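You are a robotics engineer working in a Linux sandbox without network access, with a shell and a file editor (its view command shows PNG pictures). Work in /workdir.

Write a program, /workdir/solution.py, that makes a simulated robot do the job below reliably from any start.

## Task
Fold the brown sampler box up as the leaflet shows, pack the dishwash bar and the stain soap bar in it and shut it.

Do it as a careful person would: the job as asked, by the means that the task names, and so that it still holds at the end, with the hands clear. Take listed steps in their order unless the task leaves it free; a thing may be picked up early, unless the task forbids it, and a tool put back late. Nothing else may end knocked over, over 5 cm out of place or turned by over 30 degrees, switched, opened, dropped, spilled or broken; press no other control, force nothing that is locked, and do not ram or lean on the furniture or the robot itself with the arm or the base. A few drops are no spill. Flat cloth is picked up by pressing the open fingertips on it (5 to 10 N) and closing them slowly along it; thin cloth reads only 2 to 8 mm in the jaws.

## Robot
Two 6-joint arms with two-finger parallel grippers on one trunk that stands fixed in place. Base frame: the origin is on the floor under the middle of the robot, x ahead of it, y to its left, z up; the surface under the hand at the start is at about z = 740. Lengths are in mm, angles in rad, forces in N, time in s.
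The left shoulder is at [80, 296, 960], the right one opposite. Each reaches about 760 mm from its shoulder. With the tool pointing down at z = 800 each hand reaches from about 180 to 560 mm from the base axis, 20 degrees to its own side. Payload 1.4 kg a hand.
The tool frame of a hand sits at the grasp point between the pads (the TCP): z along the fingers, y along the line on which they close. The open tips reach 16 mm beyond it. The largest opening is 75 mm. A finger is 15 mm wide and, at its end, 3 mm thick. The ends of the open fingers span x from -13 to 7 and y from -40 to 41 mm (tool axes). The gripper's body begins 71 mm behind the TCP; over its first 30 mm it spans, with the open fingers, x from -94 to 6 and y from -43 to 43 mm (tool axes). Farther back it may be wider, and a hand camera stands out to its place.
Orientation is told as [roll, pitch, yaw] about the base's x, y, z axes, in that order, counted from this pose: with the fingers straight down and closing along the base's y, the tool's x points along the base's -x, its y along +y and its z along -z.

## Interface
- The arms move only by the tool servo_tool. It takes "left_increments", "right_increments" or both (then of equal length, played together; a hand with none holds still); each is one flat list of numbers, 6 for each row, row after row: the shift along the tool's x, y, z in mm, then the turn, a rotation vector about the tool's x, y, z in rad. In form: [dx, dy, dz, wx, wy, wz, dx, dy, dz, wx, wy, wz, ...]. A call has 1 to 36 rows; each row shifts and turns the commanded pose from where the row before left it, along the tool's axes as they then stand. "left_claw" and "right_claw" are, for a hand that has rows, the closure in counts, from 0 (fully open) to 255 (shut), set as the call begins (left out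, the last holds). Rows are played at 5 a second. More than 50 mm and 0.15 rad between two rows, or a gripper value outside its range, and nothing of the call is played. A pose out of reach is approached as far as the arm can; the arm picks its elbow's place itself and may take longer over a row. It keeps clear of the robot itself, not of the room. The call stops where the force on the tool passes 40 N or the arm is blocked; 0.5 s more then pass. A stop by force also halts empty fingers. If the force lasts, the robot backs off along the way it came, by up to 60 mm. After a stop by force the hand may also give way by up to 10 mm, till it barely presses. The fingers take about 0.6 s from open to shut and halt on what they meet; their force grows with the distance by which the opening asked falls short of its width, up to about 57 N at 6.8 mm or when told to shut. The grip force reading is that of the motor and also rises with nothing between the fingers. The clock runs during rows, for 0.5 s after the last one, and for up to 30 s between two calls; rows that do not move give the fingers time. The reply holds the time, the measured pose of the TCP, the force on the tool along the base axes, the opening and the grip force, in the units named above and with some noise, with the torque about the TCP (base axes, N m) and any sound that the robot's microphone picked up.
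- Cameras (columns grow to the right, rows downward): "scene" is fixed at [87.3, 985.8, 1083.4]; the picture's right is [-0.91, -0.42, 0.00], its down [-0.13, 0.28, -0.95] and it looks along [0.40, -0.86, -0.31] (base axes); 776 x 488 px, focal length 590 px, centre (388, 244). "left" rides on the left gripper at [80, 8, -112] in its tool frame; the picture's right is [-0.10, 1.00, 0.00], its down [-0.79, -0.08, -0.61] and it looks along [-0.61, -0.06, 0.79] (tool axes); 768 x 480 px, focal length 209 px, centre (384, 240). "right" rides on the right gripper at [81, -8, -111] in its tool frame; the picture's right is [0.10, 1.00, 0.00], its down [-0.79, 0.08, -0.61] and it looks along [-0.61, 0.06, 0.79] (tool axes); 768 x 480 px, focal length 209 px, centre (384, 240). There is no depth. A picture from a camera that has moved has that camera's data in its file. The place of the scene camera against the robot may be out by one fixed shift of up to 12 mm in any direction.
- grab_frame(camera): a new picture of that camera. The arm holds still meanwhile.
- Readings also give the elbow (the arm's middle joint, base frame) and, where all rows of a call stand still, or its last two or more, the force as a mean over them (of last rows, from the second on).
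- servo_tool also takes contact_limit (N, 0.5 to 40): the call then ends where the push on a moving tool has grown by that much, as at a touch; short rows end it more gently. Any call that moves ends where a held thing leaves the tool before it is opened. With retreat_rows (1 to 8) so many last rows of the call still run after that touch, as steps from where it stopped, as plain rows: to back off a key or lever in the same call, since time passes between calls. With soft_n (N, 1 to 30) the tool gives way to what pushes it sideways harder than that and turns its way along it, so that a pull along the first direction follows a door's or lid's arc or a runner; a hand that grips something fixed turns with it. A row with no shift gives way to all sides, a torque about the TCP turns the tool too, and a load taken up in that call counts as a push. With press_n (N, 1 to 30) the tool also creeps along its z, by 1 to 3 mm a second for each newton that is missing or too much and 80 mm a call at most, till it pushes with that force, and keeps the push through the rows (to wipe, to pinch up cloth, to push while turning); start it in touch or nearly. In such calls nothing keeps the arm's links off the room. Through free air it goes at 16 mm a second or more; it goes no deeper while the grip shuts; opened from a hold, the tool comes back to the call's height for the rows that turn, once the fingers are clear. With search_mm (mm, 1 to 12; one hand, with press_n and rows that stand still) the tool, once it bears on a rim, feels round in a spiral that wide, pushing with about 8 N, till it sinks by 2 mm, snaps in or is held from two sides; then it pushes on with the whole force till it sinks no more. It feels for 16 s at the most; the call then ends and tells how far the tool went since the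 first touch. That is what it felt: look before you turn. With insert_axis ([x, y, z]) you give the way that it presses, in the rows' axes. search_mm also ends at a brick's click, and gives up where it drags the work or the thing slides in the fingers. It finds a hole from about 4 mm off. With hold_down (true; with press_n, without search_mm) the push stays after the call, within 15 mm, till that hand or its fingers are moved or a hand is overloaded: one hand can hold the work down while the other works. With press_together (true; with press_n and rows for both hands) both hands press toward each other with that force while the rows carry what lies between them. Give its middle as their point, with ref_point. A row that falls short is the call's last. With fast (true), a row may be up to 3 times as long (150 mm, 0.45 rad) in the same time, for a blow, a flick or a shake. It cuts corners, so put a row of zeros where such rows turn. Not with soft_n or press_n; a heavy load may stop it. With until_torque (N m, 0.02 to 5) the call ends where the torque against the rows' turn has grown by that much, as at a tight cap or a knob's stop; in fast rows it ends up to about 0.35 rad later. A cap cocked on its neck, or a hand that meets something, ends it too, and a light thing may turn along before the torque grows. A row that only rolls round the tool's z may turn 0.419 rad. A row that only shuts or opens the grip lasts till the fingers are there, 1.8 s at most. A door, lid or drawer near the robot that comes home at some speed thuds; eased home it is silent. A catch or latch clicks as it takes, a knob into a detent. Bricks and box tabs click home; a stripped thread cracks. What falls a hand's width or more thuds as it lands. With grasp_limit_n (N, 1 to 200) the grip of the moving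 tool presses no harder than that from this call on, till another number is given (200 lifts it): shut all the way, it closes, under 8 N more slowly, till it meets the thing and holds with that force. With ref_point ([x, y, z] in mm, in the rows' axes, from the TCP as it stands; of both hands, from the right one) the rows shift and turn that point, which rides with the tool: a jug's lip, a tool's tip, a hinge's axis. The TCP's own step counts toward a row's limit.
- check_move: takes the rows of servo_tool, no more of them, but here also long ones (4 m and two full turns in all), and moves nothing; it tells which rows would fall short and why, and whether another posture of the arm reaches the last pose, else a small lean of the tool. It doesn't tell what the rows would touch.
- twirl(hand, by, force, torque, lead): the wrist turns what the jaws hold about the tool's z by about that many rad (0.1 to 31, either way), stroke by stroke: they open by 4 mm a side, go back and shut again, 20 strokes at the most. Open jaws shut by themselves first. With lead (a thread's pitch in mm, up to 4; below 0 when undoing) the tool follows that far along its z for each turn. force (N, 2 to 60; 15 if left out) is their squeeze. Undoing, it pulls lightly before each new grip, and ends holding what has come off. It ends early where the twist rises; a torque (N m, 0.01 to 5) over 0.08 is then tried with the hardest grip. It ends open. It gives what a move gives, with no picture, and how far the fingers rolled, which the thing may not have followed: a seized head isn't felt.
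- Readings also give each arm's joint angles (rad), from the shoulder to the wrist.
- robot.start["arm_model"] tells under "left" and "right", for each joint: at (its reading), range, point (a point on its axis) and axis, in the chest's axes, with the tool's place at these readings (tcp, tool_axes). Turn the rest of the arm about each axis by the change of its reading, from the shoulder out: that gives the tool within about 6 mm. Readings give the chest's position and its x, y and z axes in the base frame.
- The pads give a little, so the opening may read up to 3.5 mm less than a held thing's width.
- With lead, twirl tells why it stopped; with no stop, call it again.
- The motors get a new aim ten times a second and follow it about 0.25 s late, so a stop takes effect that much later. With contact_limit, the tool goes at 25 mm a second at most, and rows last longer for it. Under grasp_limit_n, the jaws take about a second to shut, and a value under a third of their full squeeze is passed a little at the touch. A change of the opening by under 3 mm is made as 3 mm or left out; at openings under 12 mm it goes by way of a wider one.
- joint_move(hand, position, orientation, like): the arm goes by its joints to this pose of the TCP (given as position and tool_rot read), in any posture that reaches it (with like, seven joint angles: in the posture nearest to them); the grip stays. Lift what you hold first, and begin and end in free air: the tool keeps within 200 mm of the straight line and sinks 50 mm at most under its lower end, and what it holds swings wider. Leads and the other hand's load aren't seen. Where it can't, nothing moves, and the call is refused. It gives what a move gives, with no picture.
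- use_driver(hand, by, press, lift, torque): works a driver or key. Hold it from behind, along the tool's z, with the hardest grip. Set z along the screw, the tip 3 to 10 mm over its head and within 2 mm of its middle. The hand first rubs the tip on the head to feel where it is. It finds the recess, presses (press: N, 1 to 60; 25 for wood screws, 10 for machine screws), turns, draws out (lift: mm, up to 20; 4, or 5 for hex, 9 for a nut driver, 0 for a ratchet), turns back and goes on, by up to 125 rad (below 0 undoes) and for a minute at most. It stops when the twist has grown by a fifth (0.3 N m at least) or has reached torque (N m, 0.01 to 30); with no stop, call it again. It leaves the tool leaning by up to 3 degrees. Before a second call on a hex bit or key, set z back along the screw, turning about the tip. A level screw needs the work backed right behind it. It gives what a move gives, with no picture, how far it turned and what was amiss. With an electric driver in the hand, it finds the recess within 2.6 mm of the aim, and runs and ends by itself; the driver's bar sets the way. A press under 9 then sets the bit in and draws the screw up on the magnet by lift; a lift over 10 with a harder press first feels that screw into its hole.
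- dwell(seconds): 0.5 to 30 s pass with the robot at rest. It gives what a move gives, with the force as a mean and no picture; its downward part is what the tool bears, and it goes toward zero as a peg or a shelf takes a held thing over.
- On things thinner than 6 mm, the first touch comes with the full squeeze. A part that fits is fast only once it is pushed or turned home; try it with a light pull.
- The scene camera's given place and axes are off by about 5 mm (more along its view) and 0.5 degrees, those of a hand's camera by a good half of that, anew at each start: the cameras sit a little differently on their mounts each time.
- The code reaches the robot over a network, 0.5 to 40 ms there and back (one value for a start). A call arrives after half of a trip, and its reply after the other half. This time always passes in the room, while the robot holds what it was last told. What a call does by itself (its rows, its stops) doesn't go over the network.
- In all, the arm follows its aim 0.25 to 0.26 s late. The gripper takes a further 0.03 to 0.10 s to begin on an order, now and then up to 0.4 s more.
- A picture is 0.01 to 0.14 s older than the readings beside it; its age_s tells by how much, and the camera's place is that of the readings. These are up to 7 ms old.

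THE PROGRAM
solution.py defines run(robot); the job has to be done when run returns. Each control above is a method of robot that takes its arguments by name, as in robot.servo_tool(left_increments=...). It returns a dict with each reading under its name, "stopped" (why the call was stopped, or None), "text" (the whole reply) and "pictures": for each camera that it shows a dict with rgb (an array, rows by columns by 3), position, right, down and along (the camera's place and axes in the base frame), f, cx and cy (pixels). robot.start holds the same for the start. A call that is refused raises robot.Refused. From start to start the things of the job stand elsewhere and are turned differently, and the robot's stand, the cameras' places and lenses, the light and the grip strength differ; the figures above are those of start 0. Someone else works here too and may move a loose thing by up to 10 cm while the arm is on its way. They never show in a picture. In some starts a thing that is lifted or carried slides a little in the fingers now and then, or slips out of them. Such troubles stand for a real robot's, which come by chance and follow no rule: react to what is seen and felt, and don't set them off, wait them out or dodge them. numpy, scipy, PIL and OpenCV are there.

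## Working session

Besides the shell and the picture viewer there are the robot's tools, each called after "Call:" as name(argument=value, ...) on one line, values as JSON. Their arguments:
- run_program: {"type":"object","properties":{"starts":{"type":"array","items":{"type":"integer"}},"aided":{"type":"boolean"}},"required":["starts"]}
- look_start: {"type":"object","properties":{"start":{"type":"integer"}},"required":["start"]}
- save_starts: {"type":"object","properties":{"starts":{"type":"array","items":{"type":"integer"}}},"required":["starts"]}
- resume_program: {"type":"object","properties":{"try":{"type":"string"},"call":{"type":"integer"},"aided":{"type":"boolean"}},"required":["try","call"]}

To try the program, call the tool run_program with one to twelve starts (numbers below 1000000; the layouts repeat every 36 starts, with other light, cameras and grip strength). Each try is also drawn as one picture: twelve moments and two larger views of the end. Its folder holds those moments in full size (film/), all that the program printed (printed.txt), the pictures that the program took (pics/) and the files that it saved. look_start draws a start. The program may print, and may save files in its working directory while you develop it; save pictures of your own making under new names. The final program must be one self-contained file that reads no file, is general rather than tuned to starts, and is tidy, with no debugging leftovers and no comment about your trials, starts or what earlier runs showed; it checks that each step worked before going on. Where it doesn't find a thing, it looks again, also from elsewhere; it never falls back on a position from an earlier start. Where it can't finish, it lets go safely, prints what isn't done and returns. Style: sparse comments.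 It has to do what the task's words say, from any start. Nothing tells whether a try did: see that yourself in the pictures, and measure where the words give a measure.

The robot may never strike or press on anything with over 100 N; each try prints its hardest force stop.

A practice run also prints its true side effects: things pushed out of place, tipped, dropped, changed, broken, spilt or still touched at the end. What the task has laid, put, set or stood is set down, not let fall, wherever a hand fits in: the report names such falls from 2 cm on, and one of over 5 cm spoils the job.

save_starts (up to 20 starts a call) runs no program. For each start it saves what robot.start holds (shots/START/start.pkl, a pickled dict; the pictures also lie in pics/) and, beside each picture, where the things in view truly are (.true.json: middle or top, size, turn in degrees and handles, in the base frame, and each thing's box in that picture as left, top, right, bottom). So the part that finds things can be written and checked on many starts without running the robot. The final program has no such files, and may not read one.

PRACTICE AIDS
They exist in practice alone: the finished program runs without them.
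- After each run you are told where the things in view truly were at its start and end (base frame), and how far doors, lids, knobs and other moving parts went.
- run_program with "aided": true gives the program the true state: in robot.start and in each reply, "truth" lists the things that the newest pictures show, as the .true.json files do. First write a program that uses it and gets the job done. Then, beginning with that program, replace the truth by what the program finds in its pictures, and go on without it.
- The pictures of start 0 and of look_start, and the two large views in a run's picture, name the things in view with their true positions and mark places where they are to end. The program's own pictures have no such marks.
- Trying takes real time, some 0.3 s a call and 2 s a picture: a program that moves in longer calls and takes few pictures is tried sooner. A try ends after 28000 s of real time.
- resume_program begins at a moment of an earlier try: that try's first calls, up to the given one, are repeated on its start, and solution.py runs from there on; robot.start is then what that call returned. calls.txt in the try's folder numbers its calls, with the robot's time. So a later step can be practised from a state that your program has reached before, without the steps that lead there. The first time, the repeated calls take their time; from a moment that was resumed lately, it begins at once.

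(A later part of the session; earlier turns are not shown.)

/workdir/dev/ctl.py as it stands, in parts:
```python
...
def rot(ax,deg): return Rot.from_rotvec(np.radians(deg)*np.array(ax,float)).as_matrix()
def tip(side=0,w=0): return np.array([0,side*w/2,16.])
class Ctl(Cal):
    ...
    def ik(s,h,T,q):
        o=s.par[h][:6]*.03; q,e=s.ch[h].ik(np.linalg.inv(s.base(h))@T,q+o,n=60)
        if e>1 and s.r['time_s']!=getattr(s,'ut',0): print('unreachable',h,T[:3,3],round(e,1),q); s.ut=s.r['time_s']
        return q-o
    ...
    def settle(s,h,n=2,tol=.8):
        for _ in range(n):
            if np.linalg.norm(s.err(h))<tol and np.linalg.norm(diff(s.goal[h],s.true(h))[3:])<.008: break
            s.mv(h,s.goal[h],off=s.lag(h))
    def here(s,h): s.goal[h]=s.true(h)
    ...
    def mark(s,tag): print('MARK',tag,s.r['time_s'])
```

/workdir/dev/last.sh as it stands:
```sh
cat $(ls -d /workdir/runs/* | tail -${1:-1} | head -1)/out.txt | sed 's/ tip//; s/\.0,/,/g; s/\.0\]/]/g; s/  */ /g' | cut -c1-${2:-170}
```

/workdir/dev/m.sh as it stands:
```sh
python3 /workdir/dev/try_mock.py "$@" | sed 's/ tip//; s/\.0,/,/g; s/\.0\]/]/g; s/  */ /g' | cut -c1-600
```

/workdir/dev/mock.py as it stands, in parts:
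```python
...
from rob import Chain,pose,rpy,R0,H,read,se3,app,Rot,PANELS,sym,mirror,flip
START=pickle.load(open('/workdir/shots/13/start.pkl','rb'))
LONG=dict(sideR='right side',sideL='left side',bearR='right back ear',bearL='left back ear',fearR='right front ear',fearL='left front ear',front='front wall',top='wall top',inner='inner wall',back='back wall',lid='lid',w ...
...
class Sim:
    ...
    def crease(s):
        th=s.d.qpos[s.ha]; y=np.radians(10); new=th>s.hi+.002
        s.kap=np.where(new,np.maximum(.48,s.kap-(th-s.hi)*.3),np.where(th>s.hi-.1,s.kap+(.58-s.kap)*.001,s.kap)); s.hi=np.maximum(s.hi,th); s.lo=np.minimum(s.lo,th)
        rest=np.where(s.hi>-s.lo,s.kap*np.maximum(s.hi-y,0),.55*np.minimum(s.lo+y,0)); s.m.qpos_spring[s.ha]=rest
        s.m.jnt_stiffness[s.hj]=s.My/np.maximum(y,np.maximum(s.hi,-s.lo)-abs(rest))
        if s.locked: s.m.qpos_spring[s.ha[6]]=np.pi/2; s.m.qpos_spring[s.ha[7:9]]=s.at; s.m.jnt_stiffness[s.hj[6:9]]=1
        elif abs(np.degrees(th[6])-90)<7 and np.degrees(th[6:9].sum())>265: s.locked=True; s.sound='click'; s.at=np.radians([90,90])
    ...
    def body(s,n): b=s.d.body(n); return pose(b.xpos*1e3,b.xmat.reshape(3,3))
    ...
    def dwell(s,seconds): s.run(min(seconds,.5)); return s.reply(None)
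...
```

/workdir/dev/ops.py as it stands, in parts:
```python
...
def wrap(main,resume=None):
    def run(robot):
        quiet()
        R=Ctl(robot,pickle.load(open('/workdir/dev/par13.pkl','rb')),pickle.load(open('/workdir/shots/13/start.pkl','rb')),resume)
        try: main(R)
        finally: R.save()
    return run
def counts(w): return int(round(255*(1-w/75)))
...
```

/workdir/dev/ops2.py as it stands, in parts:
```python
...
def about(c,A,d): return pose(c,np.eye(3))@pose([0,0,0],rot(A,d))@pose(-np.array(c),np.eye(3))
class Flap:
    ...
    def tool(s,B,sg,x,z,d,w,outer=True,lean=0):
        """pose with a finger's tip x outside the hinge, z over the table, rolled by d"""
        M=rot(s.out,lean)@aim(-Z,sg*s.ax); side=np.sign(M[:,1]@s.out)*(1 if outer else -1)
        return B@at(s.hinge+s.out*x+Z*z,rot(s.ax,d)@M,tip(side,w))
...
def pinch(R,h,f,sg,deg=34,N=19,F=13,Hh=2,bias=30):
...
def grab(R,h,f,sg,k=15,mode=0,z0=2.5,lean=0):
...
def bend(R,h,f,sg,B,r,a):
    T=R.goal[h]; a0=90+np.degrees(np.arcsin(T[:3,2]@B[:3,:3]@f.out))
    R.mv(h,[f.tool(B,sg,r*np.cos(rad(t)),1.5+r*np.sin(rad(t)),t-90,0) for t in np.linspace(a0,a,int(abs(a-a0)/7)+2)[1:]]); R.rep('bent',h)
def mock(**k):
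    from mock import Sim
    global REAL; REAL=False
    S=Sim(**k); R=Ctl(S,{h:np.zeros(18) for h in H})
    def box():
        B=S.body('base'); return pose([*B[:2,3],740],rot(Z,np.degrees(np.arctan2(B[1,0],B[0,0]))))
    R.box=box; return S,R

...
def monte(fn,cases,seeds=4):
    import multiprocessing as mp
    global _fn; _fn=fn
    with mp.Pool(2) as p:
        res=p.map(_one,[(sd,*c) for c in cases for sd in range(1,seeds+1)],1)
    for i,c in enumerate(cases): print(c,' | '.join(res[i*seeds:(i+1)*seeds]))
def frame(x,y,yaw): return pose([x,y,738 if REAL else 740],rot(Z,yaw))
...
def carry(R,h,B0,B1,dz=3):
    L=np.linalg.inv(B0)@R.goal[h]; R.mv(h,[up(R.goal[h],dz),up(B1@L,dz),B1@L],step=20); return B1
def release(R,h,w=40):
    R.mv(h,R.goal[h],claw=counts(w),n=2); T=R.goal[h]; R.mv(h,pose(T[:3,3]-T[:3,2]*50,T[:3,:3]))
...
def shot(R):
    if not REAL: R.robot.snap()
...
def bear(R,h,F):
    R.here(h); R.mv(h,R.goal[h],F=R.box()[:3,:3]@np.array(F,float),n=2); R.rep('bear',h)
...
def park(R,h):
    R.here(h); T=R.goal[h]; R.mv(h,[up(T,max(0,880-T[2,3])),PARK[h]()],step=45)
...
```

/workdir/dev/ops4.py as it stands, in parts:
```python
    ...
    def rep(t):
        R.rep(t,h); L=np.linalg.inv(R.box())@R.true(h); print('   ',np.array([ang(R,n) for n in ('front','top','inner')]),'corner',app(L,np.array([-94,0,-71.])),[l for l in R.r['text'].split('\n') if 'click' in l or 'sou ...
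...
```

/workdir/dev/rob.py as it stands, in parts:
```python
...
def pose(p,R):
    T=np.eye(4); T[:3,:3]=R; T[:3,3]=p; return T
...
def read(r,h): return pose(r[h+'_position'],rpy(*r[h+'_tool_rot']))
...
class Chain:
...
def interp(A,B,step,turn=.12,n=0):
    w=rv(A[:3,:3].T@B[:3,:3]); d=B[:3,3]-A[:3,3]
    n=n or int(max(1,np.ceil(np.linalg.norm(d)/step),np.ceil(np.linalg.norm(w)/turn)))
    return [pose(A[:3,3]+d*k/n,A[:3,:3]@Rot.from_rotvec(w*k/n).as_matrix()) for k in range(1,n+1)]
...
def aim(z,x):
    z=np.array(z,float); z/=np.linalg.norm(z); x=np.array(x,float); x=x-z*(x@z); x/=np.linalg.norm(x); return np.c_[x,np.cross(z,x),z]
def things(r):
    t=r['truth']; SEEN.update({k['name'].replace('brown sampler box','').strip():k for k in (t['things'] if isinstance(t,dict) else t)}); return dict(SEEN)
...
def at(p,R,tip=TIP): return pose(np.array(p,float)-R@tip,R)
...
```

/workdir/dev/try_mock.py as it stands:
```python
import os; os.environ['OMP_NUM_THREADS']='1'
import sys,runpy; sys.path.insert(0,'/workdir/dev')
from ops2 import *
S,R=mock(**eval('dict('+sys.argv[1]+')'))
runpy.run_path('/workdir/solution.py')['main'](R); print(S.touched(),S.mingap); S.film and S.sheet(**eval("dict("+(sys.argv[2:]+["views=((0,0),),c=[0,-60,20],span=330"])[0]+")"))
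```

Call:
resume_program(try="028_start13", call=224, aided=true)

```text
start 13: the program ran to its end; ended at 518 s after 27 calls; force stops 0; side effects: none; picture: runs/036_start13/film.png
truly, at the start (base frame, mm): brown sampler box middle [452.0, 91.0, 741.0], turned 4.0 degrees; dishwash bar middle [325.0, -253.0, 749.0], turned 169.0 degrees; brown sampler box inside top [452.0, 93.0, 743.0], turned 4.0 degrees; stain soap bar middle [450.0, -267.0, 749.0], turned 138.0 degrees; brown sampler box left lid wing middle [331.0, 302.0, 741.0], turned to 0.0 degrees (shut 90.0, open 0.0); brown sampler box inner wall middle [466.0, -84.0, 741.0], turned to 0.0 degrees (shut 90.0, open 0.0); brown sampler box left front ear middle [346.0, -25.0, 741.0], turned to -0.0 degrees (shut 90.0, open 0.0); brown sampler box lid flap middle [428.0, 407.0, 741.0], turned to 0.0 degrees (shut 90.0, open 0.0); brown sampler box wall top middle [463.0, -52.0, 741.0], turned to -0.0 degrees (shut 90.0, open 0.0); brown sampler box lid middle [436.0, 307.0, 741.0], turned to 0.0 degrees (shut 90.0, open 0.0); brown sampler box front wall middle [461.0, -20.0, 741.0], turned to -0.0 degrees (shut 90.0, open 0.0); brown sampler box left back ear middle [329.0, 189.0, 741.0], turned to 0.0 degrees (shut 90.0, open 0.0); brown sampler box left side middle [337.0, 82.0, 741.0], turned to -0.0 degrees (shut 90.0, open 0.0); brown sampler box back wall middle [444.0, 201.0, 741.0], turned to -0.0 degrees (shut 90.0, open 0.0); brown sampler box right lid wing middle [539.0, 318.0, 741.0], turned to 0.0 degrees (shut 90.0, open 0.0); brown sampler box right front ear middle [576.0, -7.0, 741.0], turned to -0.0 degrees (shut 90.0, open 0.0)
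truly, at the end (base frame, mm): brown sampler box middle [378.0, 64.0, 741.0], turned 0.0 degrees; dishwash bar middle [325.0, -253.0, 749.0], turned 169.0 degrees; brown sampler box inside top [378.0, 66.0, 743.0], turned 0.0 degrees; stain soap bar middle [450.0, -267.0, 749.0], turned 138.0 degrees; brown sampler box wall top middle [378.0, -14.0, 800.0], turned to 80.9 degrees (shut 90.0, open 0.0); brown sampler box left front ear middle [320.0, -14.0, 771.0], turned to 89.6 degrees (shut 90.0, open 0.0); brown sampler box inner wall middle [378.0, -10.0, 772.0], turned to 98.3 degrees (shut 90.0, open 0.0); brown sampler box front wall middle [378.0, -17.0, 771.0], turned to 89.6 degrees (shut 90.0, open 0.0); brown sampler box left side middle [291.0, 65.0, 771.0], turned to 88.9 degrees (shut 90.0, open 0.0); brown sampler box left back ear middle [320.0, 143.0, 771.0], turned to 89.9 degrees (shut 90.0, open 0.0); brown sampler box back wall middle [378.0, 175.0, 742.0], turned to 0.0 degrees (shut 90.0, open 0.0); brown sampler box right back ear middle [436.0, 143.0, 771.0], turned to 90.0 degrees (shut 90.0, open 0.0); brown sampler box lid middle [378.0, 281.0, 742.0], turned to -0.0 degrees (shut 90.0, open 0.0); brown sampler box left lid wing middle [274.0, 284.0, 742.0], turned to 0.4 degrees (shut 90.0, open 0.0); brown sampler box right side middle [465.0, 64.0, 771.0], turned to 88.9 degrees (shut 90.0, open 0.0); brown sampler box right lid wing middle [483.0, 284.0, 742.0], turned to 0.3 degrees (shut 90.0, open 0.0)
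truly, parts that move: brown sampler box left lid wing turns from 90 (shut) to 0 (open) degrees: 0 at the start, 0 to 0.4 on the way, 0.4 at the end; brown sampler box inner wall turns from 90 (shut) to 0 (open) degrees: 0 at the start, 0 to 130.2 on the way, 98.3 at the end; brown sampler box left front ear turns from 90 (shut) to 0 (open) degrees: -0 at the start, -0 to 90.2 on the way, 89.6 at the end; brown sampler box lid flap turns from 90 (shut) to 0 (open) degrees: 0 at the start, 0 to 0 on the way, 0 at the end; brown sampler box wall top turns from 90 (shut) to 0 (open) degrees: -0 at the start, -1.3 to 81 on the way, 80.9 at the end; brown sampler box lid turns from 90 (shut) to 0 (open) degrees: 0 at the start, -0.1 to 0.1 on the way, -0 at the end; brown sampler box front wall turns from 90 (shut) to 0 (open) degrees: -0 at the start, -0.2 to 90.5 on the way, 89.6 at the end; brown sampler box left back ear turns from 90 (shut) to 0 (open) degrees: 0 at the start, 0 to 89.9 on the way, 89.9 at the end
```

```bash
cd /workdir; sh dev/last.sh 1 300
```

```text
45.76945636609637
hold l t488 [-34.5 23.6 1.2] [-3 2 17] w0.0 g41 [371, 61, 741] -2.0 t0 inwa=64 wato=6 lebaea=90 ribaea=90 lesi=88 risi=87 lefrea=90 rifrea=90 
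lift r t491 [-35.3 -91.3 110.1] [-8 -8 -5] w2.2 g60 [372, 60, 742] -1.0 t0 inwa=20 wato=-1 frwa=76 
lifted r t494 [ -30.8 -141.7 139. ] [ 0 2 -4] w30.0 g0 [371, 60, 741] -2.0 t0 inwa=36 wato=1 frwa=36 
upright r t498 [-58. -76.6 75.3] [-4 -4 3] w54.0 g0 [371, 60, 741] -2.0 t0 inwa=46 wato=5 frwa=88 
over r t501 [-55.8 -63.4 46.9] [ 1 -3 6] w54.1 g2 [371, 60, 741] -2.0 t0 inwa=82 wato=12 frwa=90 
v113 r t502 [-54.3 -64.3 38.7] [-5 -7 7] w44.4 g2 [371, 60, 741] -2.0 t0 inwa=106 
STOP stopped in row 3 (right hand): the held thing left the tool; the commanded pose is no
v134 r t503 [-53.7 -68.4 33.3] [4 1 2] w32.3 g2 [371, 60, 741] -2.0 t0 inwa=127 wato=10 
v155 r t504 [-55. -71.5 28.7] [-4 -7 10] w21.8 g7 [371, 60, 741] -2.0 t0 inwa=130 wato=25 
STOP stopped in row 3 (right hand): the held thing left the tool; the commanded pose is no
deep r t506 [-56.2 -72.7 22.2] [6 5 1] w20.6 g2 [371, 59, 742] -2.0 t0 inwa=125 wato=38 
 [ 90.3 37.7 125.1] corner [ 45.9 -82.7 100.1] []
squeeze r t507 [-58.4 -78.5 19. ] [-5 -5 7] w8.2 g58 [371, 58, 742] -2.0 t0 inwa=122 wato=58 
 [ 90.5 57.5 121.9] corner [ 46.7 -78. 93.6] []
ease r t508 [-58. -79.3 18.6] [-3 -4 10] w9.0 g11 [371, 58, 741] -2.0 t0 inwa=120 wato=59 
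 [ 90.4 59.3 120.2] corner [ 52.6 -79.1 84.7] []
th16 r t509 [-58.1 -79.3 17.2] [-2 -4 14] w9.0 g12 [371, 58, 741] -2.0 t0 
 [ 90.4 59.9 119.6] corner [ 55.8 -78.6 77.4] []
th19 r t510 [-58.1 -79.9 16.3] [-4 -4 12] w9.0 g11 [371, 58, 741] -2.0 t0 
 [ 90.4 60.2 119.3] corner [ 58.9 -79.2 70.2] []
th22 r t511 [-57.8 -80.3 16.8] [-8 -4 18] w8.9 g10 [375, 60, 742] -1.0 t0 inwa=118 wato=61 
 [ 90.4 61.3 118.3] corner [ 60.3 -80.6 68.2] []
th25 r t512 [-56.7 -80.5 18.6] [-10 -1 25] w9.2 g12 [376, 59, 744] 0.0 t2 inwa=111 wato=69 
 [ 90.4 68.7 111.3] corner [ 62.7 -81.2 67. ] []
loose r t513 [-59.6 -80.5 19.4] [ 0 1 22] w14.2 g0 [377, 61, 742] 0.0 t0 inwa=98 wato=81 
 [90.4 80.9 98.4] corner [ 60.8 -82. 65.4] ['heard: click, click']
off r t516 [-58.1 -84.2 87.2] [ 0 1 -2] w30.1 g0 [378, 64, 741] 0.0 t0 
 [89.6 80.9 98.3] corner [ 61.6 -86.3 134.8] []
end l t518 [-36.1 138.8 112.5] [ 0 0 -3] w0.0 g41 [378, 64, 741] 0.0 t0 
```

```bash
cd /workdir; cat >> dev/ops4.py <<'E'
def wall(R,h='right',u=0,z=35,tilt=0):
    B=R.box(); T=B@at([u,-78.2,z],rot(U,tilt)@aim(-Z,-U),tip())
    R.mv(h,[up(T,50),T],claw=counts(36),grip=200); R.settle(h,1); R.mv(h,T,off=R.off[h],claw=255,hold=2); R.rep('wall',h); return B
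def letgo(R,h,w=36,d=60):
    R.here(h); R.mv(h,R.goal[h],claw=counts(w),grip=200,n=2); R.mv(h,up(R.goal[h],d))
def flatten(R,h,f,sg,a=174,r=40,w=36,dwell=3,d=-3):
    B=R.box()
    P=lambda t,r=r:f.tool(B,sg,r*np.cos(rad(t))+1.5*np.sin(rad(t)),1.5+r*np.sin(rad(t))-1.5*np.cos(rad(t)),d,w)
    R.mv(h,P(90),claw=counts(w),n=2)
    R.mv(h,[P(t) for t in np.linspace(90,a,9)[1:]]); R.mv(h,P(a),F=[0,0,-7],n=1); R.rep('flat',h); shot(R); R.r=R.robot.dwell(seconds=dwell)
    R.mv(h,[P(t) for t in np.linspace(a,80,8)[1:]]); R.mv(h,up(R.goal[h],45)); R.rep('off',h)
def wing(R,h,n,sg):
    f=FL[n]
    for k in range(4):
        if ang(R,n)>15: break
        pinch(R,h,f,sg)
    B,r=grab(R,h,f,sg,k=8); bend(R,h,f,sg,B,r,90); flatten(R,h,f,sg)
def bar(R,name,u,h='right'):
    b=things(R.r)[name]; c=np.r_[b['centre'][:2],R.box()[2,3]+3]; a=rad(b['yaw']); d=np.array([np.cos(a),np.sin(a),0]); d*=np.sign(d@(c-[60,-300,c[2]]))
    T=at(c,aim(-Z,-d),tip()); R.mv(h,[up(R.goal[h],max(0,860-R.goal[h][2,3])),up(T,90),up(T,22)],claw=0,grip=200); R.settle(h,1); R.mv(h,T,off=R.off[h]); R.mv(h,T,off=R.off[h],claw=255,grip=25,hold=4); R.rep('bar',h)
    G=R.box()@at([u,0,7],aim(-Z,-V),tip())
    R.mv(h,[up(T,100),up(G,100),up(G,12)]); R.settle(h,1); R.mv(h,up(G,-2),step=6); R.mv(h,R.goal[h],claw=counts(59),grip=200,n=3); R.rep('put',h); R.mv(h,up(G,100))
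    print(things(R.r)[name]['centre']); shot(R)
def lidpt(back,lid,s,off=0):
    a=rad(back); b=rad(back+lid); return np.array([0,81.5+58*np.cos(a)+s*np.cos(b)+off*np.sin(b),1.5+58*np.sin(a)+s*np.sin(b)-off*np.cos(b)])
E
cat > solution.py <<'E'
import sys,re; sys.path.insert(0,'/workdir/dev')
from ops4 import *
def main(R):
    things(R.r); h='left'
    B=wall(R); carry(R,'right',B,frame(385,55,0)); R.settle('right',1); bear(R,'right',[0,0,-5])
    wing(R,h,'wingR',1); wing(R,h,'wingL',-1); R.mark('wings')
    f=FL['flap']
    for k in range(4):
        if ang(R,'flap')>15: break
        pinch(R,h,f,-1)
    B,r=grab(R,h,f,-1,k=12); bend(R,h,f,-1,B,r,140); R.robot.dwell(seconds=5); bend(R,h,f,-1,B,r,90); shot(R)
    P=lambda b,fl:B@at(lidpt(b,0,153.1)+r*np.array([0,np.cos(rad(b+fl)),np.sin(rad(b+fl))]),rot(U,b+fl-90)@aim(-Z,-U),tip())
    R.mv(h,[P(b,fl) for b,fl in zip(np.linspace(5,70,10),np.linspace(85,55,10))]); R.rep('raised',h); shot(R)
    R.mv(h,[P(b,fl) for b,fl in zip(np.linspace(65,30,6),np.linspace(58,80,6))]); release(R,h); R.rep('rest',h); shot(R)
    letgo(R,'right'); park(R,h); R.mark('flap')
    bar(R,'dishwash bar',35); bar(R,'stain soap bar',-34); R.rep('packed','right'); R.mark('packed')
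run=wrap(main,'036_start13')
E
sh dev/m.sh "box=(378,64,0),seed=1,sets=dict(sideR=89,sideL=89,bearR=90,bearL=90,fearR=90,fearL=90,inner=90,top=90,front=90)" "views=((-20,25),),c=[0,100,40],span=600"; tail -3 runs/036_start13/calls.txt
```

```text
wall r t4 [ -0.3 -79.7 33.9] [1 0 1] w8.0 g57 [377, 68, 744] 0.7 t1 risi=89 lesi=90 ribaea=88 lebaea=88 rifrea=90 lefrea=90 frwa=89 wato=90 inwa=91 
bear r t6 [ -0.6 -78.7 31.4] [1 1 1] w6.8 g57 [387, 54, 750] 0.4 t2 ribaea=86 lebaea=86 frwa=91 riliwi=2 
pinch wingR 2>2 set -0.2 [ 9.9 -1. ]
pinch wingR -0>2 set 0.0 [ 4.9 -0.4]
pinch wingR 0>2 set 1.2 [-0.9 0.7]
pinch wingR 1>3 set 0.1 [4.2 0.2]
under l t44 [126.2 231.6 3.2] [14 0 -1] w17.4 g0 [404, 53, 754] 1.2 t2 riliwi=0 
bite l t46 [126. 231.7 4.4] [-16 -1 1] w-0.4 g56 [406, 54, 754] 0.6 t3 frwa=89 
risen l t47 [ 79.8 229.5 47. ] [13 -1 0] w-0.4 g56 [409, 55, 754] 0.6 t3 
bent l t48 [ 74.7 231.9 48.3] [11 -1 -1] w-0.4 g56 [410, 53, 754] 0.7 t3 riliwi=2 
flat l t51 [ 19.5 233. 6. ] [ 1 -2 4] w35.9 g1 [414, 53, 754] 0.7 t2 bawa=-3 li=3 lifl=2 
off l t54 [ 66.6 233.9 83.7] [-2 2 -4] w35.9 g0 [415, 53, 756] 0.5 t2 frwa=91 wato=88 inwa=93 li=0 
pinch wingL -0>1 set -0.5 [ 7.9 -0.1]
pinch wingL -1>2 set -0.4 [4. 1.]
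pinch wingL -0>0 set -0.3 [3.9 0.1]
pinch wingL -0>1 set -0.2 [ 3.6 -0.8]
under l t91 [-123.9 233.3 3.8] [-5 3 6] w14.8 g0 [438, 52, 754] 1.1 t2 ribaea=84 inwa=91 li=4 leliwi=-3 lifl=0 
bite l t92 [-134.5 229.4 3.5] [ 4 -1 -1] w-0.4 g56 [441, 53, 754] 0.2 t2 li=2 riliwi=0 
risen l t94 [-87.6 229.1 47. ] [ 0 3 -6] w-0.4 g56 [436, 55, 751] 0.6 t6 bawa=1 riliwi=3 leliwi=-0 
bent l t94 [-79.9 228.7 51. ] [-8 2 2] w-0.4 g56 [435, 56, 751] 0.7 t6 wato=90 li=1 
flat l t97 [-33.3 236. 6.1] [0 2 4] w35.9 g1 [441, 54, 754] 0.7 t2 bawa=-3 li=2 riliwi=0 
off l t100 [-72. 231.4 84.4] [ 1 -3 -5] w35.9 g0 [436, 56, 751] 0.6 t6 bawa=1 li=1 riliwi=3 
MARK wings 100.29999999994764
pinch flap 0>3 set 0.0 [-1.2 -1.4]
pinch flap 0>3 set 0.1 [-0.3 1.3]
pinch flap 0>34 set 12.0 [ 0.1 -0.9]
pinch flap 12>34 set 12.4 [-0.6 0.6]
under l t139 [ -0.5 317.4 7.1] [ 8 4 -2] w47.3 g1 [433, 53, 752] 0.4 t5 wato=88 lifl=14 
bite l t140 [ 4.5 331.1 16.9] [ 1 2 15] w9.7 g57 [434, 45, 751] 1.5 t4 wato=92 inwa=89 li=4 riliwi=0 lifl=30 
risen l t142 [ 4.7 303.9 41.5] [6 3 8] w2.4 g57 [433, 47, 751] 1.4 t3 bawa=-1 lifl=77 
bent l t146 [ 4.9 261.9 27.9] [-4 2 4] w1.8 g57 [434, 59, 754] 1.6 t1 lebaea=84 frwa=88 bawa=-3 li=2 lifl=142 
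bent l t148 [ 4.6 293.7 42.2] [-5 -2 7] w2.6 g57 [436, 55, 754] 1.6 t1 lifl=93 
unreachable left [431.7 232.4 961.9] 31.2 [0.3 0.8 0.9 1.5 2. 0.4]
STOP force limit
raised l t151 [ 23.5 113.3 228. ] [13 -9 10] w3.6 g57 [466, 46, 749] -3.0 t4 ribaea=87 lebaea=87 frwa=90 wato=94 inwa=86 bawa=32 li=60 lifl=24 
unreachable left [471.5 167.1 980.4] 77.8 [0.5 1.1 0.1 1.5 2.1 0.4]
STOP force limit
STOP force limit
unreachable left [ 512.8 128.4 1007.8] 55.5 [0.5 0.9 0.4 1.5 2.1 0.4]
STOP force limit
rest l t153 [ 32.9 79.5 268.2] [-7 4 -5] w40.0 g0 [476, 48, 749] -5.0 t4 wato=90 inwa=91 bawa=9 li=19 lifl=62 
MARK flap 157.50000000002393
bar r t163 [-124.3 -313.7 3. ] [1 3 4] w52.1 g25 [475, 49, 742] -5.0 t0 
unreachable right [457.3 -39.6 861.9] 4.2 [ 0.6 1.2 0.4 1.5 1.6 -0.4]
STOP force limit
unreachable right [468.2 -33.6 858.4] 4.2 [ 0.6 1.3 0.3 1.5 1.6 -0.4]
STOP force limit
put r t167 [ 1.4 -82.3 97.7] [-13 -9 -4] w59.0 g0 [475, 49, 742] -5.0 t0 
unreachable right [479.6 -13.2 856.1] 27.3 [ 0.6 1.2 0.4 1.4 1.6 -0.5]
[414, -103, 749]
unreachable right [510.2 45.7 863. ] 56.7 [ 0.7 1.2 0.4 1.3 1.6 -0.8]
STOP force limit
bar r t174 [ -1.2 -315.8 13.4] [-1 -3 18] w-0.2 g25 [475, 49, 742] -5.0 t0 
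unreachable right [443.3 -15.3 862.2] 4.4 [ 0.7 1.3 0.2 1.5 1.6 -0.3]
STOP force limit
unreachable right [449.3 30.7 832.8] 1.1 [ 0.7 1.4 0.2 1.5 1.6 -0.5]
STOP force limit
put r t181 [-18.3 -23.8 95.5] [6 5 2] w59.2 g0 [475, 49, 742] -5.0 t0 
unreachable right [449.8 34.7 855.3] 16.6 [ 0.8 1.2 0.4 1.4 1.6 -0.6]
STOP force limit
[435, -278, 749]
packed r t181 [-34.1 -18.2 96. ] [0 0 0] w59.1 g0 [475, 49, 742] -5.0 t0 
MARK packed 181.2000000001371
front/Rm0:217 inner/Rp0:224 Rp0/top:113 Rm0/top:42 Rp1/top:121 Lp0/lid:32 Lm0/table:17 Lm0/wingR:29 Lp0/wingR:45 Rm1/top:110 fearL/Rp0:69 Lm0/lid:29 Lp0/table:14 Lp0/wingL:30 Lm0/wingL:35 flap/Lp0:67 flap/Lm0:78 front/Rm1:105 bar0/Rp0:25 bar0/Rm0:25 bar1/Rm0:67 bar1/Rp0:56 46.06033258888608
249 514.3 s servo_tool
250 515.5 s servo_tool
251 517.6 s servo_tool
```

```bash
cd /workdir; sed -i 's/s.m.jnt_stiffness\[s.hj\[6:9\]\]=1$/s.m.jnt_stiffness[s.hj[6:9]]=40; s.m.dof_armature[s.m.jnt_dofadr[s.hj[6:9]]]=1e-3; s.m.dof_damping[s.m.jnt_dofadr[s.hj[6:9]]]=.3/' dev/mock.py; grep -n "locked:" dev/mock.py | cut -c1-150
cat >> dev/ops4.py <<'E'
def wall(R,h='right',u=0,z=35,tilt=0,g=30):
    B=R.box(); T=B@at([u,-78.2,z],rot(U,tilt)@aim(-Z,-U),tip())
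    R.mv(h,[up(T,50),T],claw=counts(36),grip=200); R.settle(h,1); R.mv(h,T,off=R.off[h],claw=255,grip=g,hold=4); R.rep('wall',h); return np.linalg.inv(B)@T
def pusher(B,back,lid,s,tilt,u=0,off=4): return B@at(lidpt(back,lid,s,off)+U*u,rot(U,-tilt)@aim(-Z,-U),tip())
def backup(R,G,B,p=16,s=175):
    R.mv('right',B@about([0,-83,-2],U,p)@G); R.rep('pitched','right'); shot(R); h='left'
    T=pusher(B,3,0,s,58); R.mv(h,[pose(T[:3,3]+B[:3,:3]@[0,60,110],T[:3,:3]),pose(T[:3,3]+B[:3,:3]@[0,60,5],T[:3,:3]),T],claw=255,grip=200); shot(R)
    R.mv(h,pusher(B,14,0,s,58)); R.mv('right',B@G,F=[0,0,-5]); shot(R)
    bs=np.linspace(20,94,9); P=lambda b:pusher(B,b,0,s,np.interp(b,[30,90],[58,35]))
    R.mv(h,[P(b) for b in bs],hold=5); R.rep('back',h); shot(R)
    T=P(15); R.mv(h,[P(b) for b in np.linspace(85,15,7)]+[pose(T[:3,3]+B[:3,:3]@[0,70,15],T[:3,:3]),pose(T[:3,3]+B[:3,:3]@[0,70,130],T[:3,:3])]); R.rep('rest',h); shot(R)
def scoop(R,h,f,sg,B,k=20,z0=3,push=2,d1=27):
    K=rad(k); hz=z0+75*np.sin(K)-4; d0=(hz-z0)/np.cos(K); c=np.array([0,81.5,1.5])
    def P(s,d,w,x=0): s=rad(s); return f.tool(B,sg,f.L*np.cos(s)-d*np.sin(K)+x+1.5*np.sin(s),max(z0,f.L*np.sin(s)-d*np.cos(K)),-k,w)
    T=P(0,0,75,8); q=app(np.linalg.inv(B)@T,tip())
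    R.mv(h,[pose(T[:3,3]+B[:3,:3]@(app(about(c,U,b),q)-q),T[:3,:3]) for b in (48,32,16,3)],claw=0,grip=200); R.settle(h,1); shot(R)
    R.mv(h,[T,P(0,d0,75,-push)],n=2); R.settle(h,1); R.rep('edge',h); shot(R)
    for s,d in ((12,d0),(24,d0),(38,d0*.6+d1*.4),(54,d1)):
        g=rad(90-k-s); w=d*np.tan(g)+3/np.cos(g); R.mv(h,P(s,d,w,-push),claw=counts(w),n=2); R.rep(f's{s}',h)
    shot(R); R.mv(h,P(90-k,d1,3),claw=255,n=2,hold=1); R.rep('bite',h); return f.L-d1
def wing(R,h,n,sg,B,k):
    f=FL[n]; r=scoop(R,h,f,sg,B,k); bend(R,h,f,sg,B,r,90); flatten(R,h,f,sg)
def flap(R,h,B,a=135):
    f=FL['flap']; r=scoop(R,h,f,-1,B,25); bend(R,h,f,-1,B,r,a); R.robot.dwell(seconds=5); bend(R,h,f,-1,B,r,90); shot(R)
    P=lambda b,fl:B@at(lidpt(b,0,153.1)+r*np.array([0,np.cos(rad(b+fl)),np.sin(rad(b+fl))]),rot(U,b+fl-90)@aim(-Z,-U),tip())
    R.mv(h,[P(b,80-b/4) for b in np.linspace(5,32,4)]); release(R,h); R.rep('rest',h); shot(R)
E
cat > solution.py <<'E'
import sys,re; sys.path.insert(0,'/workdir/dev')
from ops4 import *
def main(R):
    things(R.r); h='left'
    G=wall(R); B=frame(360,55,0); R.mv('right',up(B@G,2)); backup(R,G,B); R.mark('back')
    for n,sg,B,k in (('wingR',-1,frame(335,55,6),20),('wingL',1,frame(410,45,-4),25)):
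        R.mv('right',up(B@G,2)); R.mv('right',B@G,F=[0,0,-5]); R.rep('moved','right'); wing(R,h,n,sg,R.box(),k); R.mv(h,up(R.goal[h],90))
    R.mark('wings'); B=frame(365,45,0); R.mv('right',up(B@G,2)); R.mv('right',B@G,F=[0,0,-5]); flap(R,h,R.box())
    letgo(R,'right'); R.mark('flap')
    bar(R,'dishwash bar',35); bar(R,'stain soap bar',-34); R.rep('packed','right'); R.mark('packed')
run=wrap(main,'036_start13')
E
sh dev/m.sh "box=(378,64,0),seed=1,sets=dict(sideR=89,sideL=89,bearR=90,bearL=90,fearR=90,fearL=90,inner=90,top=90,front=90)" "views=((-25,20),),c=[0,130,40],span=620,n=240,cols=5"
```

```text
73:        if s.locked: s.m.qpos_spring[s.ha[6]]=np.pi/2; s.m.qpos_spring[s.ha[7:9]]=s.at; s.m.jnt_stiffness[s.hj[6:9]]=40; s.m.dof_armature[s.m.jnt_d
wall r t4 [ -0.6 -78.9 34.6] [2 1 2] w9.0 g30 [377, 67, 742] 0.4 t0 risi=89 lesi=89 ribaea=90 lebaea=90 rifrea=90 lefrea=90 frwa=90 wato=90 inwa=90 
pitched r t6 [ -0.7 -84.7 34.1] [5 4 0] w9.2 g30 [355, 49, 762] 0.6 t15 bawa=-4 li=-2 
unreachable left [335.8 434.8 910.2] 1.8 [-0.6 0.7 1.4 1.5 1. -0.8]
back l t16 [ -0.3 70.6 233. ] [-1 3 -2] w-0.4 g56 [358, 55, 742] 0.9 t0 bawa=88 li=8 
unreachable left [360. 422.8 816.4] 32.4 [-0.7 1.1 1.1 1.5 0.8 -1. ]
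STOP force limit
rest l t21 [159.5 497.6 133.1] [20 21 9] w-0.4 g56 [358, 56, 742] 0.8 t0 bawa=24 li=-2 
MARK back 20.79999999999935
moved r t22 [ 0.9 -78.7 33.6] [2 1 3] w9.1 g30 [333, 54, 742] 6.7 t0 
STOP force limit
edge l t25 [ 93. 233.1 15.5] [10 1 -2] w75.0 g0 [331, 53, 744] 7.3 t1 bawa=29 li=-36 
s12 l t26 [109.7 232.9 10.3] [-10 -1 2] w42.7 g0 [331, 52, 744] 7.2 t1 bawa=27 li=-34 
s24 l t27 [116.8 235.8 9.5] [-9 0 4] w28.6 g3 [329, 50, 743] 7.7 t1 bawa=23 li=-28 riliwi=4 lifl=3 
s38 l t28 [120.4 238.2 11.7] [11 0 0] w19.8 g8 [327, 49, 743] 8.4 t1 bawa=18 li=-22 riliwi=11 
s54 l t28 [121.2 239.6 19.3] [12 2 3] w12.6 g15 [324, 48, 744] 8.8 t1 riliwi=23 lifl=5 
bite l t29 [105.3 240.4 33.5] [12 1 13] w4.1 g57 [323, 47, 744] 8.6 t2 bawa=2 li=-0 riliwi=57 lifl=1 
bent l t30 [ 85.3 241. 37.2] [ 4 -4 28] w2.4 g57 [322, 47, 744] 8.7 t2 riliwi=86 
flat l t33 [ 64.9 232.5 9.3] [5 4 8] w36.2 g3 [315, 43, 744] 11.2 t2 bawa=17 li=-21 riliwi=94 lifl=6 
off l t36 [ 70.5 225.5 83.5] [ 1 -3 -5] w35.9 g0 [327, 54, 744] 8.2 t2 bawa=38 li=-31 riliwi=79 lifl=1 
moved r t38 [ 1.1 -78.6 33.2] [1 2 3] w9.1 g30 [407, 46, 744] -3.2 t2 bawa=29 li=-37 riliwi=47 
edge l t43 [-94.6 232.9 17.7] [-5 -1 1] w75.0 g0 [411, 45, 743] -4.3 t1 
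s12 l t44 [-107.8 233.4 10.9] [0 4 9] w45.6 g0 [411, 45, 743] -4.2 t1 
s24 l t44 [-115.2 234.9 9. ] [ 0 4 11] w30.9 g3 [413, 44, 743] -4.9 t1 bawa=26 li=-33 leliwi=3 lifl=3 
s38 l t45 [-119.7 238.9 10.6] [-2 4 14] w19.3 g9 [415, 42, 743] -5.7 t1 bawa=19 li=-25 leliwi=12 lifl=7 
s54 l t46 [-116.6 241.9 20.7] [-5 -1 -2] w10.5 g19 [417, 40, 743] -5.8 t1 bawa=7 li=-8 leliwi=33 lifl=2 
bite l t47 [-99.4 242.3 33. ] [0 3 4] w0.2 g57 [421, 40, 743] -5.3 t1 ribaea=87 riliwi=46 leliwi=62 
bent l t48 [-83.3 241. 30.2] [-4 1 10] w0.4 g57 [415, 42, 743] -3.4 t1 ribaea=85 lebaea=88 bawa=1 li=-1 leliwi=90 lifl=1 
flat l t51 [-65.8 231.8 7.1] [-8 0 10] w36.2 g3 [427, 43, 743] -6.7 t1 bawa=13 li=-17 leliwi=94 lifl=5 
off l t54 [-75.6 230.2 83.5] [ 1 2 -4] w35.9 g0 [417, 45, 744] -3.4 t1 bawa=28 li=-36 leliwi=49 lifl=1 
MARK wings 54.700000000020886
edge l t63 [ -1.3 294.5 18.6] [ 7 6 -2] w75.1 g0 [370, 42, 744] 0.8 t1 bawa=35 li=-39 leliwi=47 
s12 l t64 [ 3.1 308.7 12.1] [-6 -5 2] w45.6 g0 [370, 42, 744] 1.1 t1 
s24 l t64 [ 1.8 314.9 8.7] [-6 -4 3] w30.7 g1 [369, 41, 744] 0.9 t1 bawa=37 li=-43 
s38 l t65 [ 2.3 318.1 7.5] [-6 -3 3] w18.7 g4 [369, 39, 744] 0.9 t2 bawa=40 li=-49 lifl=11 
s54 l t66 [ 2.3 318. 14.5] [ 6 7 -2] w9.4 g10 [368, 38, 744] 0.8 t2 li=-52 lifl=33 
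bite l t67 [ 2.2 311.7 25.3] [ 5 10 8] w5.2 g57 [368, 37, 744] 0.8 t2 lifl=52 
bent l t69 [ 1.3 277.5 16.5] [-7 7 3] w-0.4 g56 [369, 42, 744] 0.8 t1 ribaea=86 bawa=28 li=-37 lifl=34 
bent l t71 [ -2.5 293. 22.2] [-1 -3 -4] w-0.4 g56 [370, 43, 745] 0.9 t2 
rest l t74 [ 0.7 243.1 180.9] [ 0 3 -4] w40.0 g0 [371, 43, 745] 0.9 t2 
MARK flap 75.80000000000474
bar r t81 [ -50.2 -295.4 3. ] [1 3 4] w52.2 g25 [370, 43, 742] 0.8 t0 
unreachable right [405.4 43.6 863. ] 2.6 [ 0.8 1.3 0.2 1.5 1.6 -0.7]
STOP force limit
put r t90 [34.6 -3.2 8. ] [5 4 3] w59.0 g0 [370, 43, 742] 0.8 t0 
unreachable right [405.4 43.6 863. ] 2.6 [ 0.8 1.3 0.2 1.5 1.6 -0.7]
[405, 43, 752]
unreachable right [405.4 43.6 863. ] 28.4 [ 0.8 1.2 0.4 1.5 1.6 -0.7]
STOP force limit
bar r t97 [ 72.9 -308.3 10.4] [ 1 -1 10] w-0.2 g25 [370, 43, 742] 0.8 t0 
put r t105 [-35. -1.8 7.3] [2 3 3] w59.2 g0 [370, 43, 742] 0.8 t0 
[445, -264, 749]
packed r t106 [-33.2 0.6 104.8] [-3 -3 -3] w59.1 g0 [370, 43, 742] 0.8 t0 
MARK packed 106.1999999999339
front/Rm0:41 inner/Rp0:35 Lp0/table:6 flap/Lm0:81 Lm0/wingR:73 Lp0/wingR:64 Lm0/lid:4 Lm0/wingL:63 Lp0/wingL:67 Lp0/lid:10 flap/Lp0:65 bar0/Rp0:25 bar0/Rm0:25 bar1/Rm0:26 bar1/Rp0:25 74.93679032943074
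```

```bash
cd /workdir; cat > dev/map.py <<'E'
import sys; sys.path.insert(0,'/workdir/dev')
from ops2 import *
st=pickle.load(open('/workdir/shots/13/start.pkl','rb')); CH={h:Chain(st,h) for h in H}
def ok(h,T,m=.05):
    c=CH[h]; q0=c.at.copy(); s=c.pt[0]; w=T[:3,3]-T[:3,2]*150; q0[0]=np.arctan2(w[1]-s[1],w[0]-s[0])*np.sign(c.ax[0][2]); q0[5]=0
    q,e=c.ik(T,q0,n=60); return e<1 and (q-c.rng[:,0]).min()>m and (c.rng[:,1]-q).min()>m
def span(h,f,ts):
    g=[t for t in ts if ok(h,f(t))]; return f'{min(g):4d}:{max(g):<3d}' if g else '    -   '
if __name__=='__main__':
    print(CH['left'].rng.round(2).tolist())
    for x in (300,360,420):
        print('x',x,'tilt of body toward +y (left arm); cols y=',list(range(50,451,50)))
        for z in (760,820,880,940,1000):
            print(z,' '.join(span('left',lambda t:at([x,y,z],rot(U,-t)@aim(-Z,-U),tip()),range(-70,91,5)) for y in range(50,451,50)))
E
python3 dev/map.py
```

```text
[[-2.58, 3.02], [-1.54, 2.06], [0.03, 3.05], [-1.54, 1.54], [0.03, 3.11], [-2.06, 2.06]]
x 300 tilt of body toward +y (left arm); cols y= [50, 100, 150, 200, 250, 300, 350, 400, 450]
760  -35:80   -45:85   -50:85   -60:85   -70:80   -70:75   -70:70   -70:60   -70:50 
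820  -30:80   -35:85   -45:85   -55:80   -65:80   -70:70   -70:65   -70:55   -70:45 
880  -20:85   -25:85   -35:85   -45:80   -55:70   -65:65   -70:55   -70:45   -70:35 
940  -10:85   -15:85   -20:85   -25:75   -35:60   -50:50   -60:35   -70:25   -70:20 
1000    5:90     5:85     0:80     0:65    -5:40   -15:15   -40:5    -65:0    -70:0  
x 360 tilt of body toward +y (left arm); cols y= [50, 100, 150, 200, 250, 300, 350, 400, 450]
760  -30:85   -35:85   -45:85   -55:80   -65:75   -70:70   -70:65   -70:55   -70:45 
820  -20:85   -30:85   -40:85   -50:80   -60:75   -65:65   -70:60   -70:50   -70:40 
880  -15:85   -20:85   -30:85   -40:75   -50:70   -60:60   -70:50   -70:40   -70:30 
940    0:90    -5:85   -15:80   -20:70   -30:60   -45:45   -60:30   -70:20   -70:15 
1000   15:90    10:85    10:80    10:60    10:30      -     -30:-10  -60:-10  -70:-10
x 420 tilt of body toward +y (left arm); cols y= [50, 100, 150, 200, 250, 300, 350, 400, 450]
760  -20:85   -30:85   -35:85   -45:80   -55:70   -65:65   -70:55   -70:45   -70:35 
820  -10:85   -20:85   -30:85   -40:75   -50:70   -60:60   -70:50   -70:40   -70:30 
880   -5:90   -10:85   -20:85   -30:75   -40:65   -55:55   -65:40   -70:30   -70:20 
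940   10:90     5:85     0:80   -10:70   -20:55   -35:35   -55:20   -70:10   -70:0  
1000   25:90    25:85    25:80    35:50      -        -        -     -50:-35  -70:-25
```

```bash
cd /workdir; python3 - <<'E'
s=open('dev/ops4.py').read()
a=s.rindex('def backup'); b=s.rindex('def scoop')
s=s[:a]+'''def backup(R,G,B,p=20,s=175):
    R.mv('right',B@about([0,-83,-2],U,p)@G); R.rep('pitched','right'); shot(R); h='left'
    P=lambda b,s=s:pusher(B,b,0,s,np.interp(b,[40,90],[50,35]))
    R.mv(h,[up(P(10,235),130),P(10,235),P(10)],claw=255,grip=200); shot(R)
    R.mv(h,P(22)); R.mv('right',B@G,F=[0,0,-5]); shot(R)
    R.mv(h,[P(b) for b in np.linspace(28,94,9)],hold=5); R.rep('back',h); shot(R)
    R.mv(h,[P(b) for b in np.linspace(85,15,7)]+[P(15,230),up(P(15,230),130)]); R.rep('rest',h); shot(R)
'''+s[b:]
s=s.replace("T=at(c,aim(-Z,-d),tip());","T=at(c,rot(np.cross(d,Z),12)@aim(-Z,-d),tip());").replace("G=R.box()@at([u,0,7],aim(-Z,-V),tip())","G=R.box()@at([u,0,7],rot(U,12)@aim(-Z,-V),tip())")
open('dev/ops4.py','w').write(s)
E
sed -i 's/frame(360,55,0)/frame(360,35,0)/; s/frame(335,55,6)/frame(335,40,6)/; s/frame(410,45,-4)/frame(410,35,-4)/; s/frame(365,45,0)/frame(365,35,0)/' solution.py
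sh dev/m.sh "box=(378,64,0),seed=1,sets=dict(sideR=89,sideL=89,bearR=90,bearL=90,fearR=90,fearL=90,inner=90,top=90,front=90)" "views=((-25,20),),c=[0,130,40],span=620,n=240,cols=5"
```

```text
wall r t4 [ -0.6 -78.9 34.6] [2 1 2] w9.0 g30 [377, 67, 742] 0.4 t0 risi=89 lesi=89 ribaea=90 lebaea=90 rifrea=90 lefrea=90 frwa=90 wato=90 inwa=90 
pitched r t6 [ -0.7 -85.3 33.5] [5 4 0] w9.2 g30 [356, 28, 768] 0.5 t19 bawa=-3 li=-2 
unreachable left [332.8 418.2 953.3] 4.8 [-0.6 0.5 1.4 1.5 1.1 -0.6]
back l t16 [ -0.3 70.9 234.8] [-8 4 -2] w-0.4 g56 [358, 35, 742] 0.9 t0 bawa=88 li=8 
unreachable left [360. 408. 874.5] 9.8 [-0.6 0.9 1.3 1.5 0.9 -0.8]
rest l t20 [ 74.1 402.3 169.4] [-2 -5 -4] w-0.4 g56 [358, 36, 742] 0.8 t0 bawa=24 li=-2 
MARK back 20.199999999999683
moved r t21 [ 0.9 -78.6 33.7] [2 1 3] w9.1 g30 [333, 39, 742] 6.8 t0 
unreachable left [364.9 393.7 946.7] 98.7 [-0.5 0.8 1. 1.5 0.9 -0.9]
edge l t27 [ 91. 231.8 15.7] [ 9 1 -2] w75.1 g1 [332, 40, 742] 7.2 t0 bawa=12 li=-4 
s12 l t28 [109.5 229.7 10.6] [-10 -1 2] w42.7 g0 [331, 40, 742] 7.4 t0 bawa=9 
s24 l t29 [118.2 228.8 8.1] [-9 -1 2] w28.3 g1 [330, 39, 742] 7.9 t0 bawa=7 
s38 l t29 [123.8 228.7 9.5] [11 -2 -2] w18.9 g1 [327, 38, 742] 8.7 t0 
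s54 l t30 [128.1 228.1 15.4] [12 0 -2] w11.0 g1 [324, 37, 742] 9.8 t1 bawa=9 
bite l t31 [ 95. 233.6 22. ] [ 9 1 -2] w-0.4 g56 [331, 40, 742] 6.9 t0 
bent l t32 [ 82.2 232.5 24.9] [ 8 1 -2] w-0.4 g56 [332, 40, 742] 7.0 t0 bawa=11 
flat l t35 [ 23.1 232.2 7.2] [1 3 5] w35.8 g0 [333, 39, 743] 6.9 t1 bawa=5 
off l t38 [ 70.7 231.6 84.1] [-1 -3 -5] w35.9 g0 [333, 39, 743] 6.9 t1 bawa=22 
moved r t40 [ 1.1 -78.5 32.6] [1 2 2] w9.0 g30 [407, 35, 743] -3.0 t1 
edge l t45 [-89.6 231.8 18.7] [-8 -2 6] w75.0 g0 [410, 35, 743] -3.6 t1 bawa=15 
s12 l t46 [-107.2 231.4 12.2] [1 4 9] w45.5 g0 [411, 35, 743] -4.0 t1 bawa=10 
s24 l t46 [-116. 230.7 8.5] [0 4 9] w30.7 g1 [413, 35, 743] -4.4 t1 bawa=8 
s38 l t47 [-123.6 230.6 7.2] [-1 4 8] w18.4 g2 [416, 35, 743] -5.1 t1 
s54 l t48 [-126.9 230.5 14.3] [-4 -3 -9] w9.4 g9 [417, 34, 743] -5.7 t1 bawa=5 leliwi=15 
bite l t49 [-123.6 230.7 21.5] [-7 -3 1] w5.4 g57 [420, 34, 743] -6.1 t1 bawa=1 li=-0 leliwi=29 
bent l t50 [-119.4 230.9 30. ] [-13 -3 12] w5.6 g57 [423, 35, 743] -6.1 t1 leliwi=41 
flat l t53 [-20.9 233. 6.4] [-3 -2 6] w35.9 g0 [417, 35, 742] -4.7 t1 li=-2 leliwi=175 
off l t56 [-45.7 237.6 84.3] [ 1 3 -5] w35.9 g0 [409, 34, 743] -3.2 t1 bawa=22 leliwi=85 
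MARK wings 56.60000000002321
edge l t65 [ -0.5 292.5 18.8] [ 7 6 -2] w75.0 g0 [364, 34, 743] 1.0 t1 bawa=14 li=-4 
s12 l t66 [ 0.7 307.9 13.3] [-6 -4 3] w45.8 g1 [363, 32, 743] 0.9 t1 bawa=9 lifl=9 
s24 l t66 [ 0.5 313.6 10. ] [-6 -4 3] w30.9 g2 [363, 31, 743] 0.9 t1 bawa=7 lifl=21 
s38 l t67 [ 0.7 313.9 9.1] [-6 -3 4] w18.5 g2 [362, 31, 743] 0.9 t1 bawa=4 lifl=38 
s54 l t68 [ 0.3 306.5 17.3] [ 6 5 -2] w8.6 g3 [363, 32, 743] 0.8 t1 lifl=54 
bite l t69 [ 0.2 299.8 21.3] [ 6 3 -2] w-0.3 g56 [364, 35, 742] 0.8 t1 ribaea=85 lebaea=85 lifl=62 
bent l t71 [ 0.2 288.4 24.1] [-6 8 4] w-0.3 g56 [362, 28, 743] 0.7 t1 bawa=7 li=-1 lifl=132 
bent l t73 [ 0.3 293.4 23.4] [ 3 -2 -3] w2.6 g57 [362, 32, 742] 0.9 t1 li=-3 lifl=87 
rest l t76 [ 0.4 240.1 181.8] [ 0 3 -4] w40.0 g0 [364, 36, 742] 0.9 t0 bawa=24 li=-1 lifl=68 
MARK flap 77.70000000000032
bar r t83 [ -44.2 -288. 2.8] [1 3 5] w52.1 g25 [364, 36, 742] 0.9 t0 
put r t90 [34.1 -1.9 6.9] [2 2 3] w59.1 g0 [364, 36, 742] 0.9 t0 
[397, 37, 752]
bar r t98 [ 80.9 -303.5 2.8] [2 2 3] w52.2 g25 [364, 36, 742] 0.9 t0 
put r t106 [-34.7 -2. 6.7] [1 2 3] w59.1 g0 [364, 36, 742] 0.9 t0 
[328, 37, 752]
packed r t107 [-32.9 0.2 104.9] [-2 -2 -3] w59.1 g0 [364, 36, 742] 0.9 t0 
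MARK packed 107.29999999993133
front/Rm0:37 inner/Rp0:35 flap/Lm0:207 Lm0/lid:151 Lp0/wingR:7 Lm0/wingR:6 Lp0/lid:2 Lm0/wingL:59 Lp0/wingL:64 Lm1/wingL:1 flap/Lp0:67 bar0/Rm0:25 bar0/Rp0:25 bar1/Rp0:25 bar1/Rm0:25 80.0
```

```bash
cd /workdir; cat > dev/t1.py <<'E'
import os; os.environ['OMP_NUM_THREADS']='1'
import sys; sys.path.insert(0,'/workdir/dev')
from ops4 import *
SETS=dict(sideR=89,sideL=89,bearR=90,bearL=90,fearR=90,fearL=90,inner=90,top=90,front=90,back=42)
def f(seed,n,k,push,roll):
    B0=(335,40,6) if n=='wingR' else (410,35,-4); sg=-1 if n=='wingR' else 1
    S,R=mock(box=B0,seed=seed,sets=SETS,mu=.55 if seed%2 else .8,arms=dict(left=at([350,300,930],aim(-Z,V)))); S.run(1)
    G=wall(R,g=200); B=frame(*B0)@about([-88,0,-2],V,-roll); R.mv('right',B@G,F=[0,0,-3])
    r=scoop(R,'left',FL[n],sg,B,k+roll,push=push); L=np.linalg.inv(S.body(n))@S.body('left')
    return f"{ang(R,n):.0f}/{abs(app(L,tip())[0])-82:.0f}"
monte(f,[('wingR',20,8,0),('wingR',20,14,0),('wingR',20,2,12),('wingR',20,6,12),('wingR',20,4,20),('wingL',35,2,0),('wingL',35,6,0),('wingL',42,4,0)])
E
time python3 dev/t1.py
```

```text
('wingR', 20, 8, 0) -1/16 | -1/8 | -1/11 | -1/18
('wingR', 20, 14, 0) -1/16 | -1/7 | -1/11 | -1/18
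('wingR', 20, 2, 12) -1/29u | 0/23u | -0/26u | -1/33u
('wingR', 20, 6, 12) -1/28u | -0/21u | 0/24u | -1/32u
('wingR', 20, 4, 20) -1/34u | 0/27u | -0/30u | -0/37u
('wingL', 35, 2, 0) 51/46 | 52/45 | 51/43 | 53/35
('wingL', 35, 6, 0) 52/35 | 52/36 | 54/32 | 53/34
('wingL', 42, 4, 0) 45/12u | 45/21u | 44/3u | 47/14u
real	0m44.707s
user	1m27.813s
sys	0m0.198s
```

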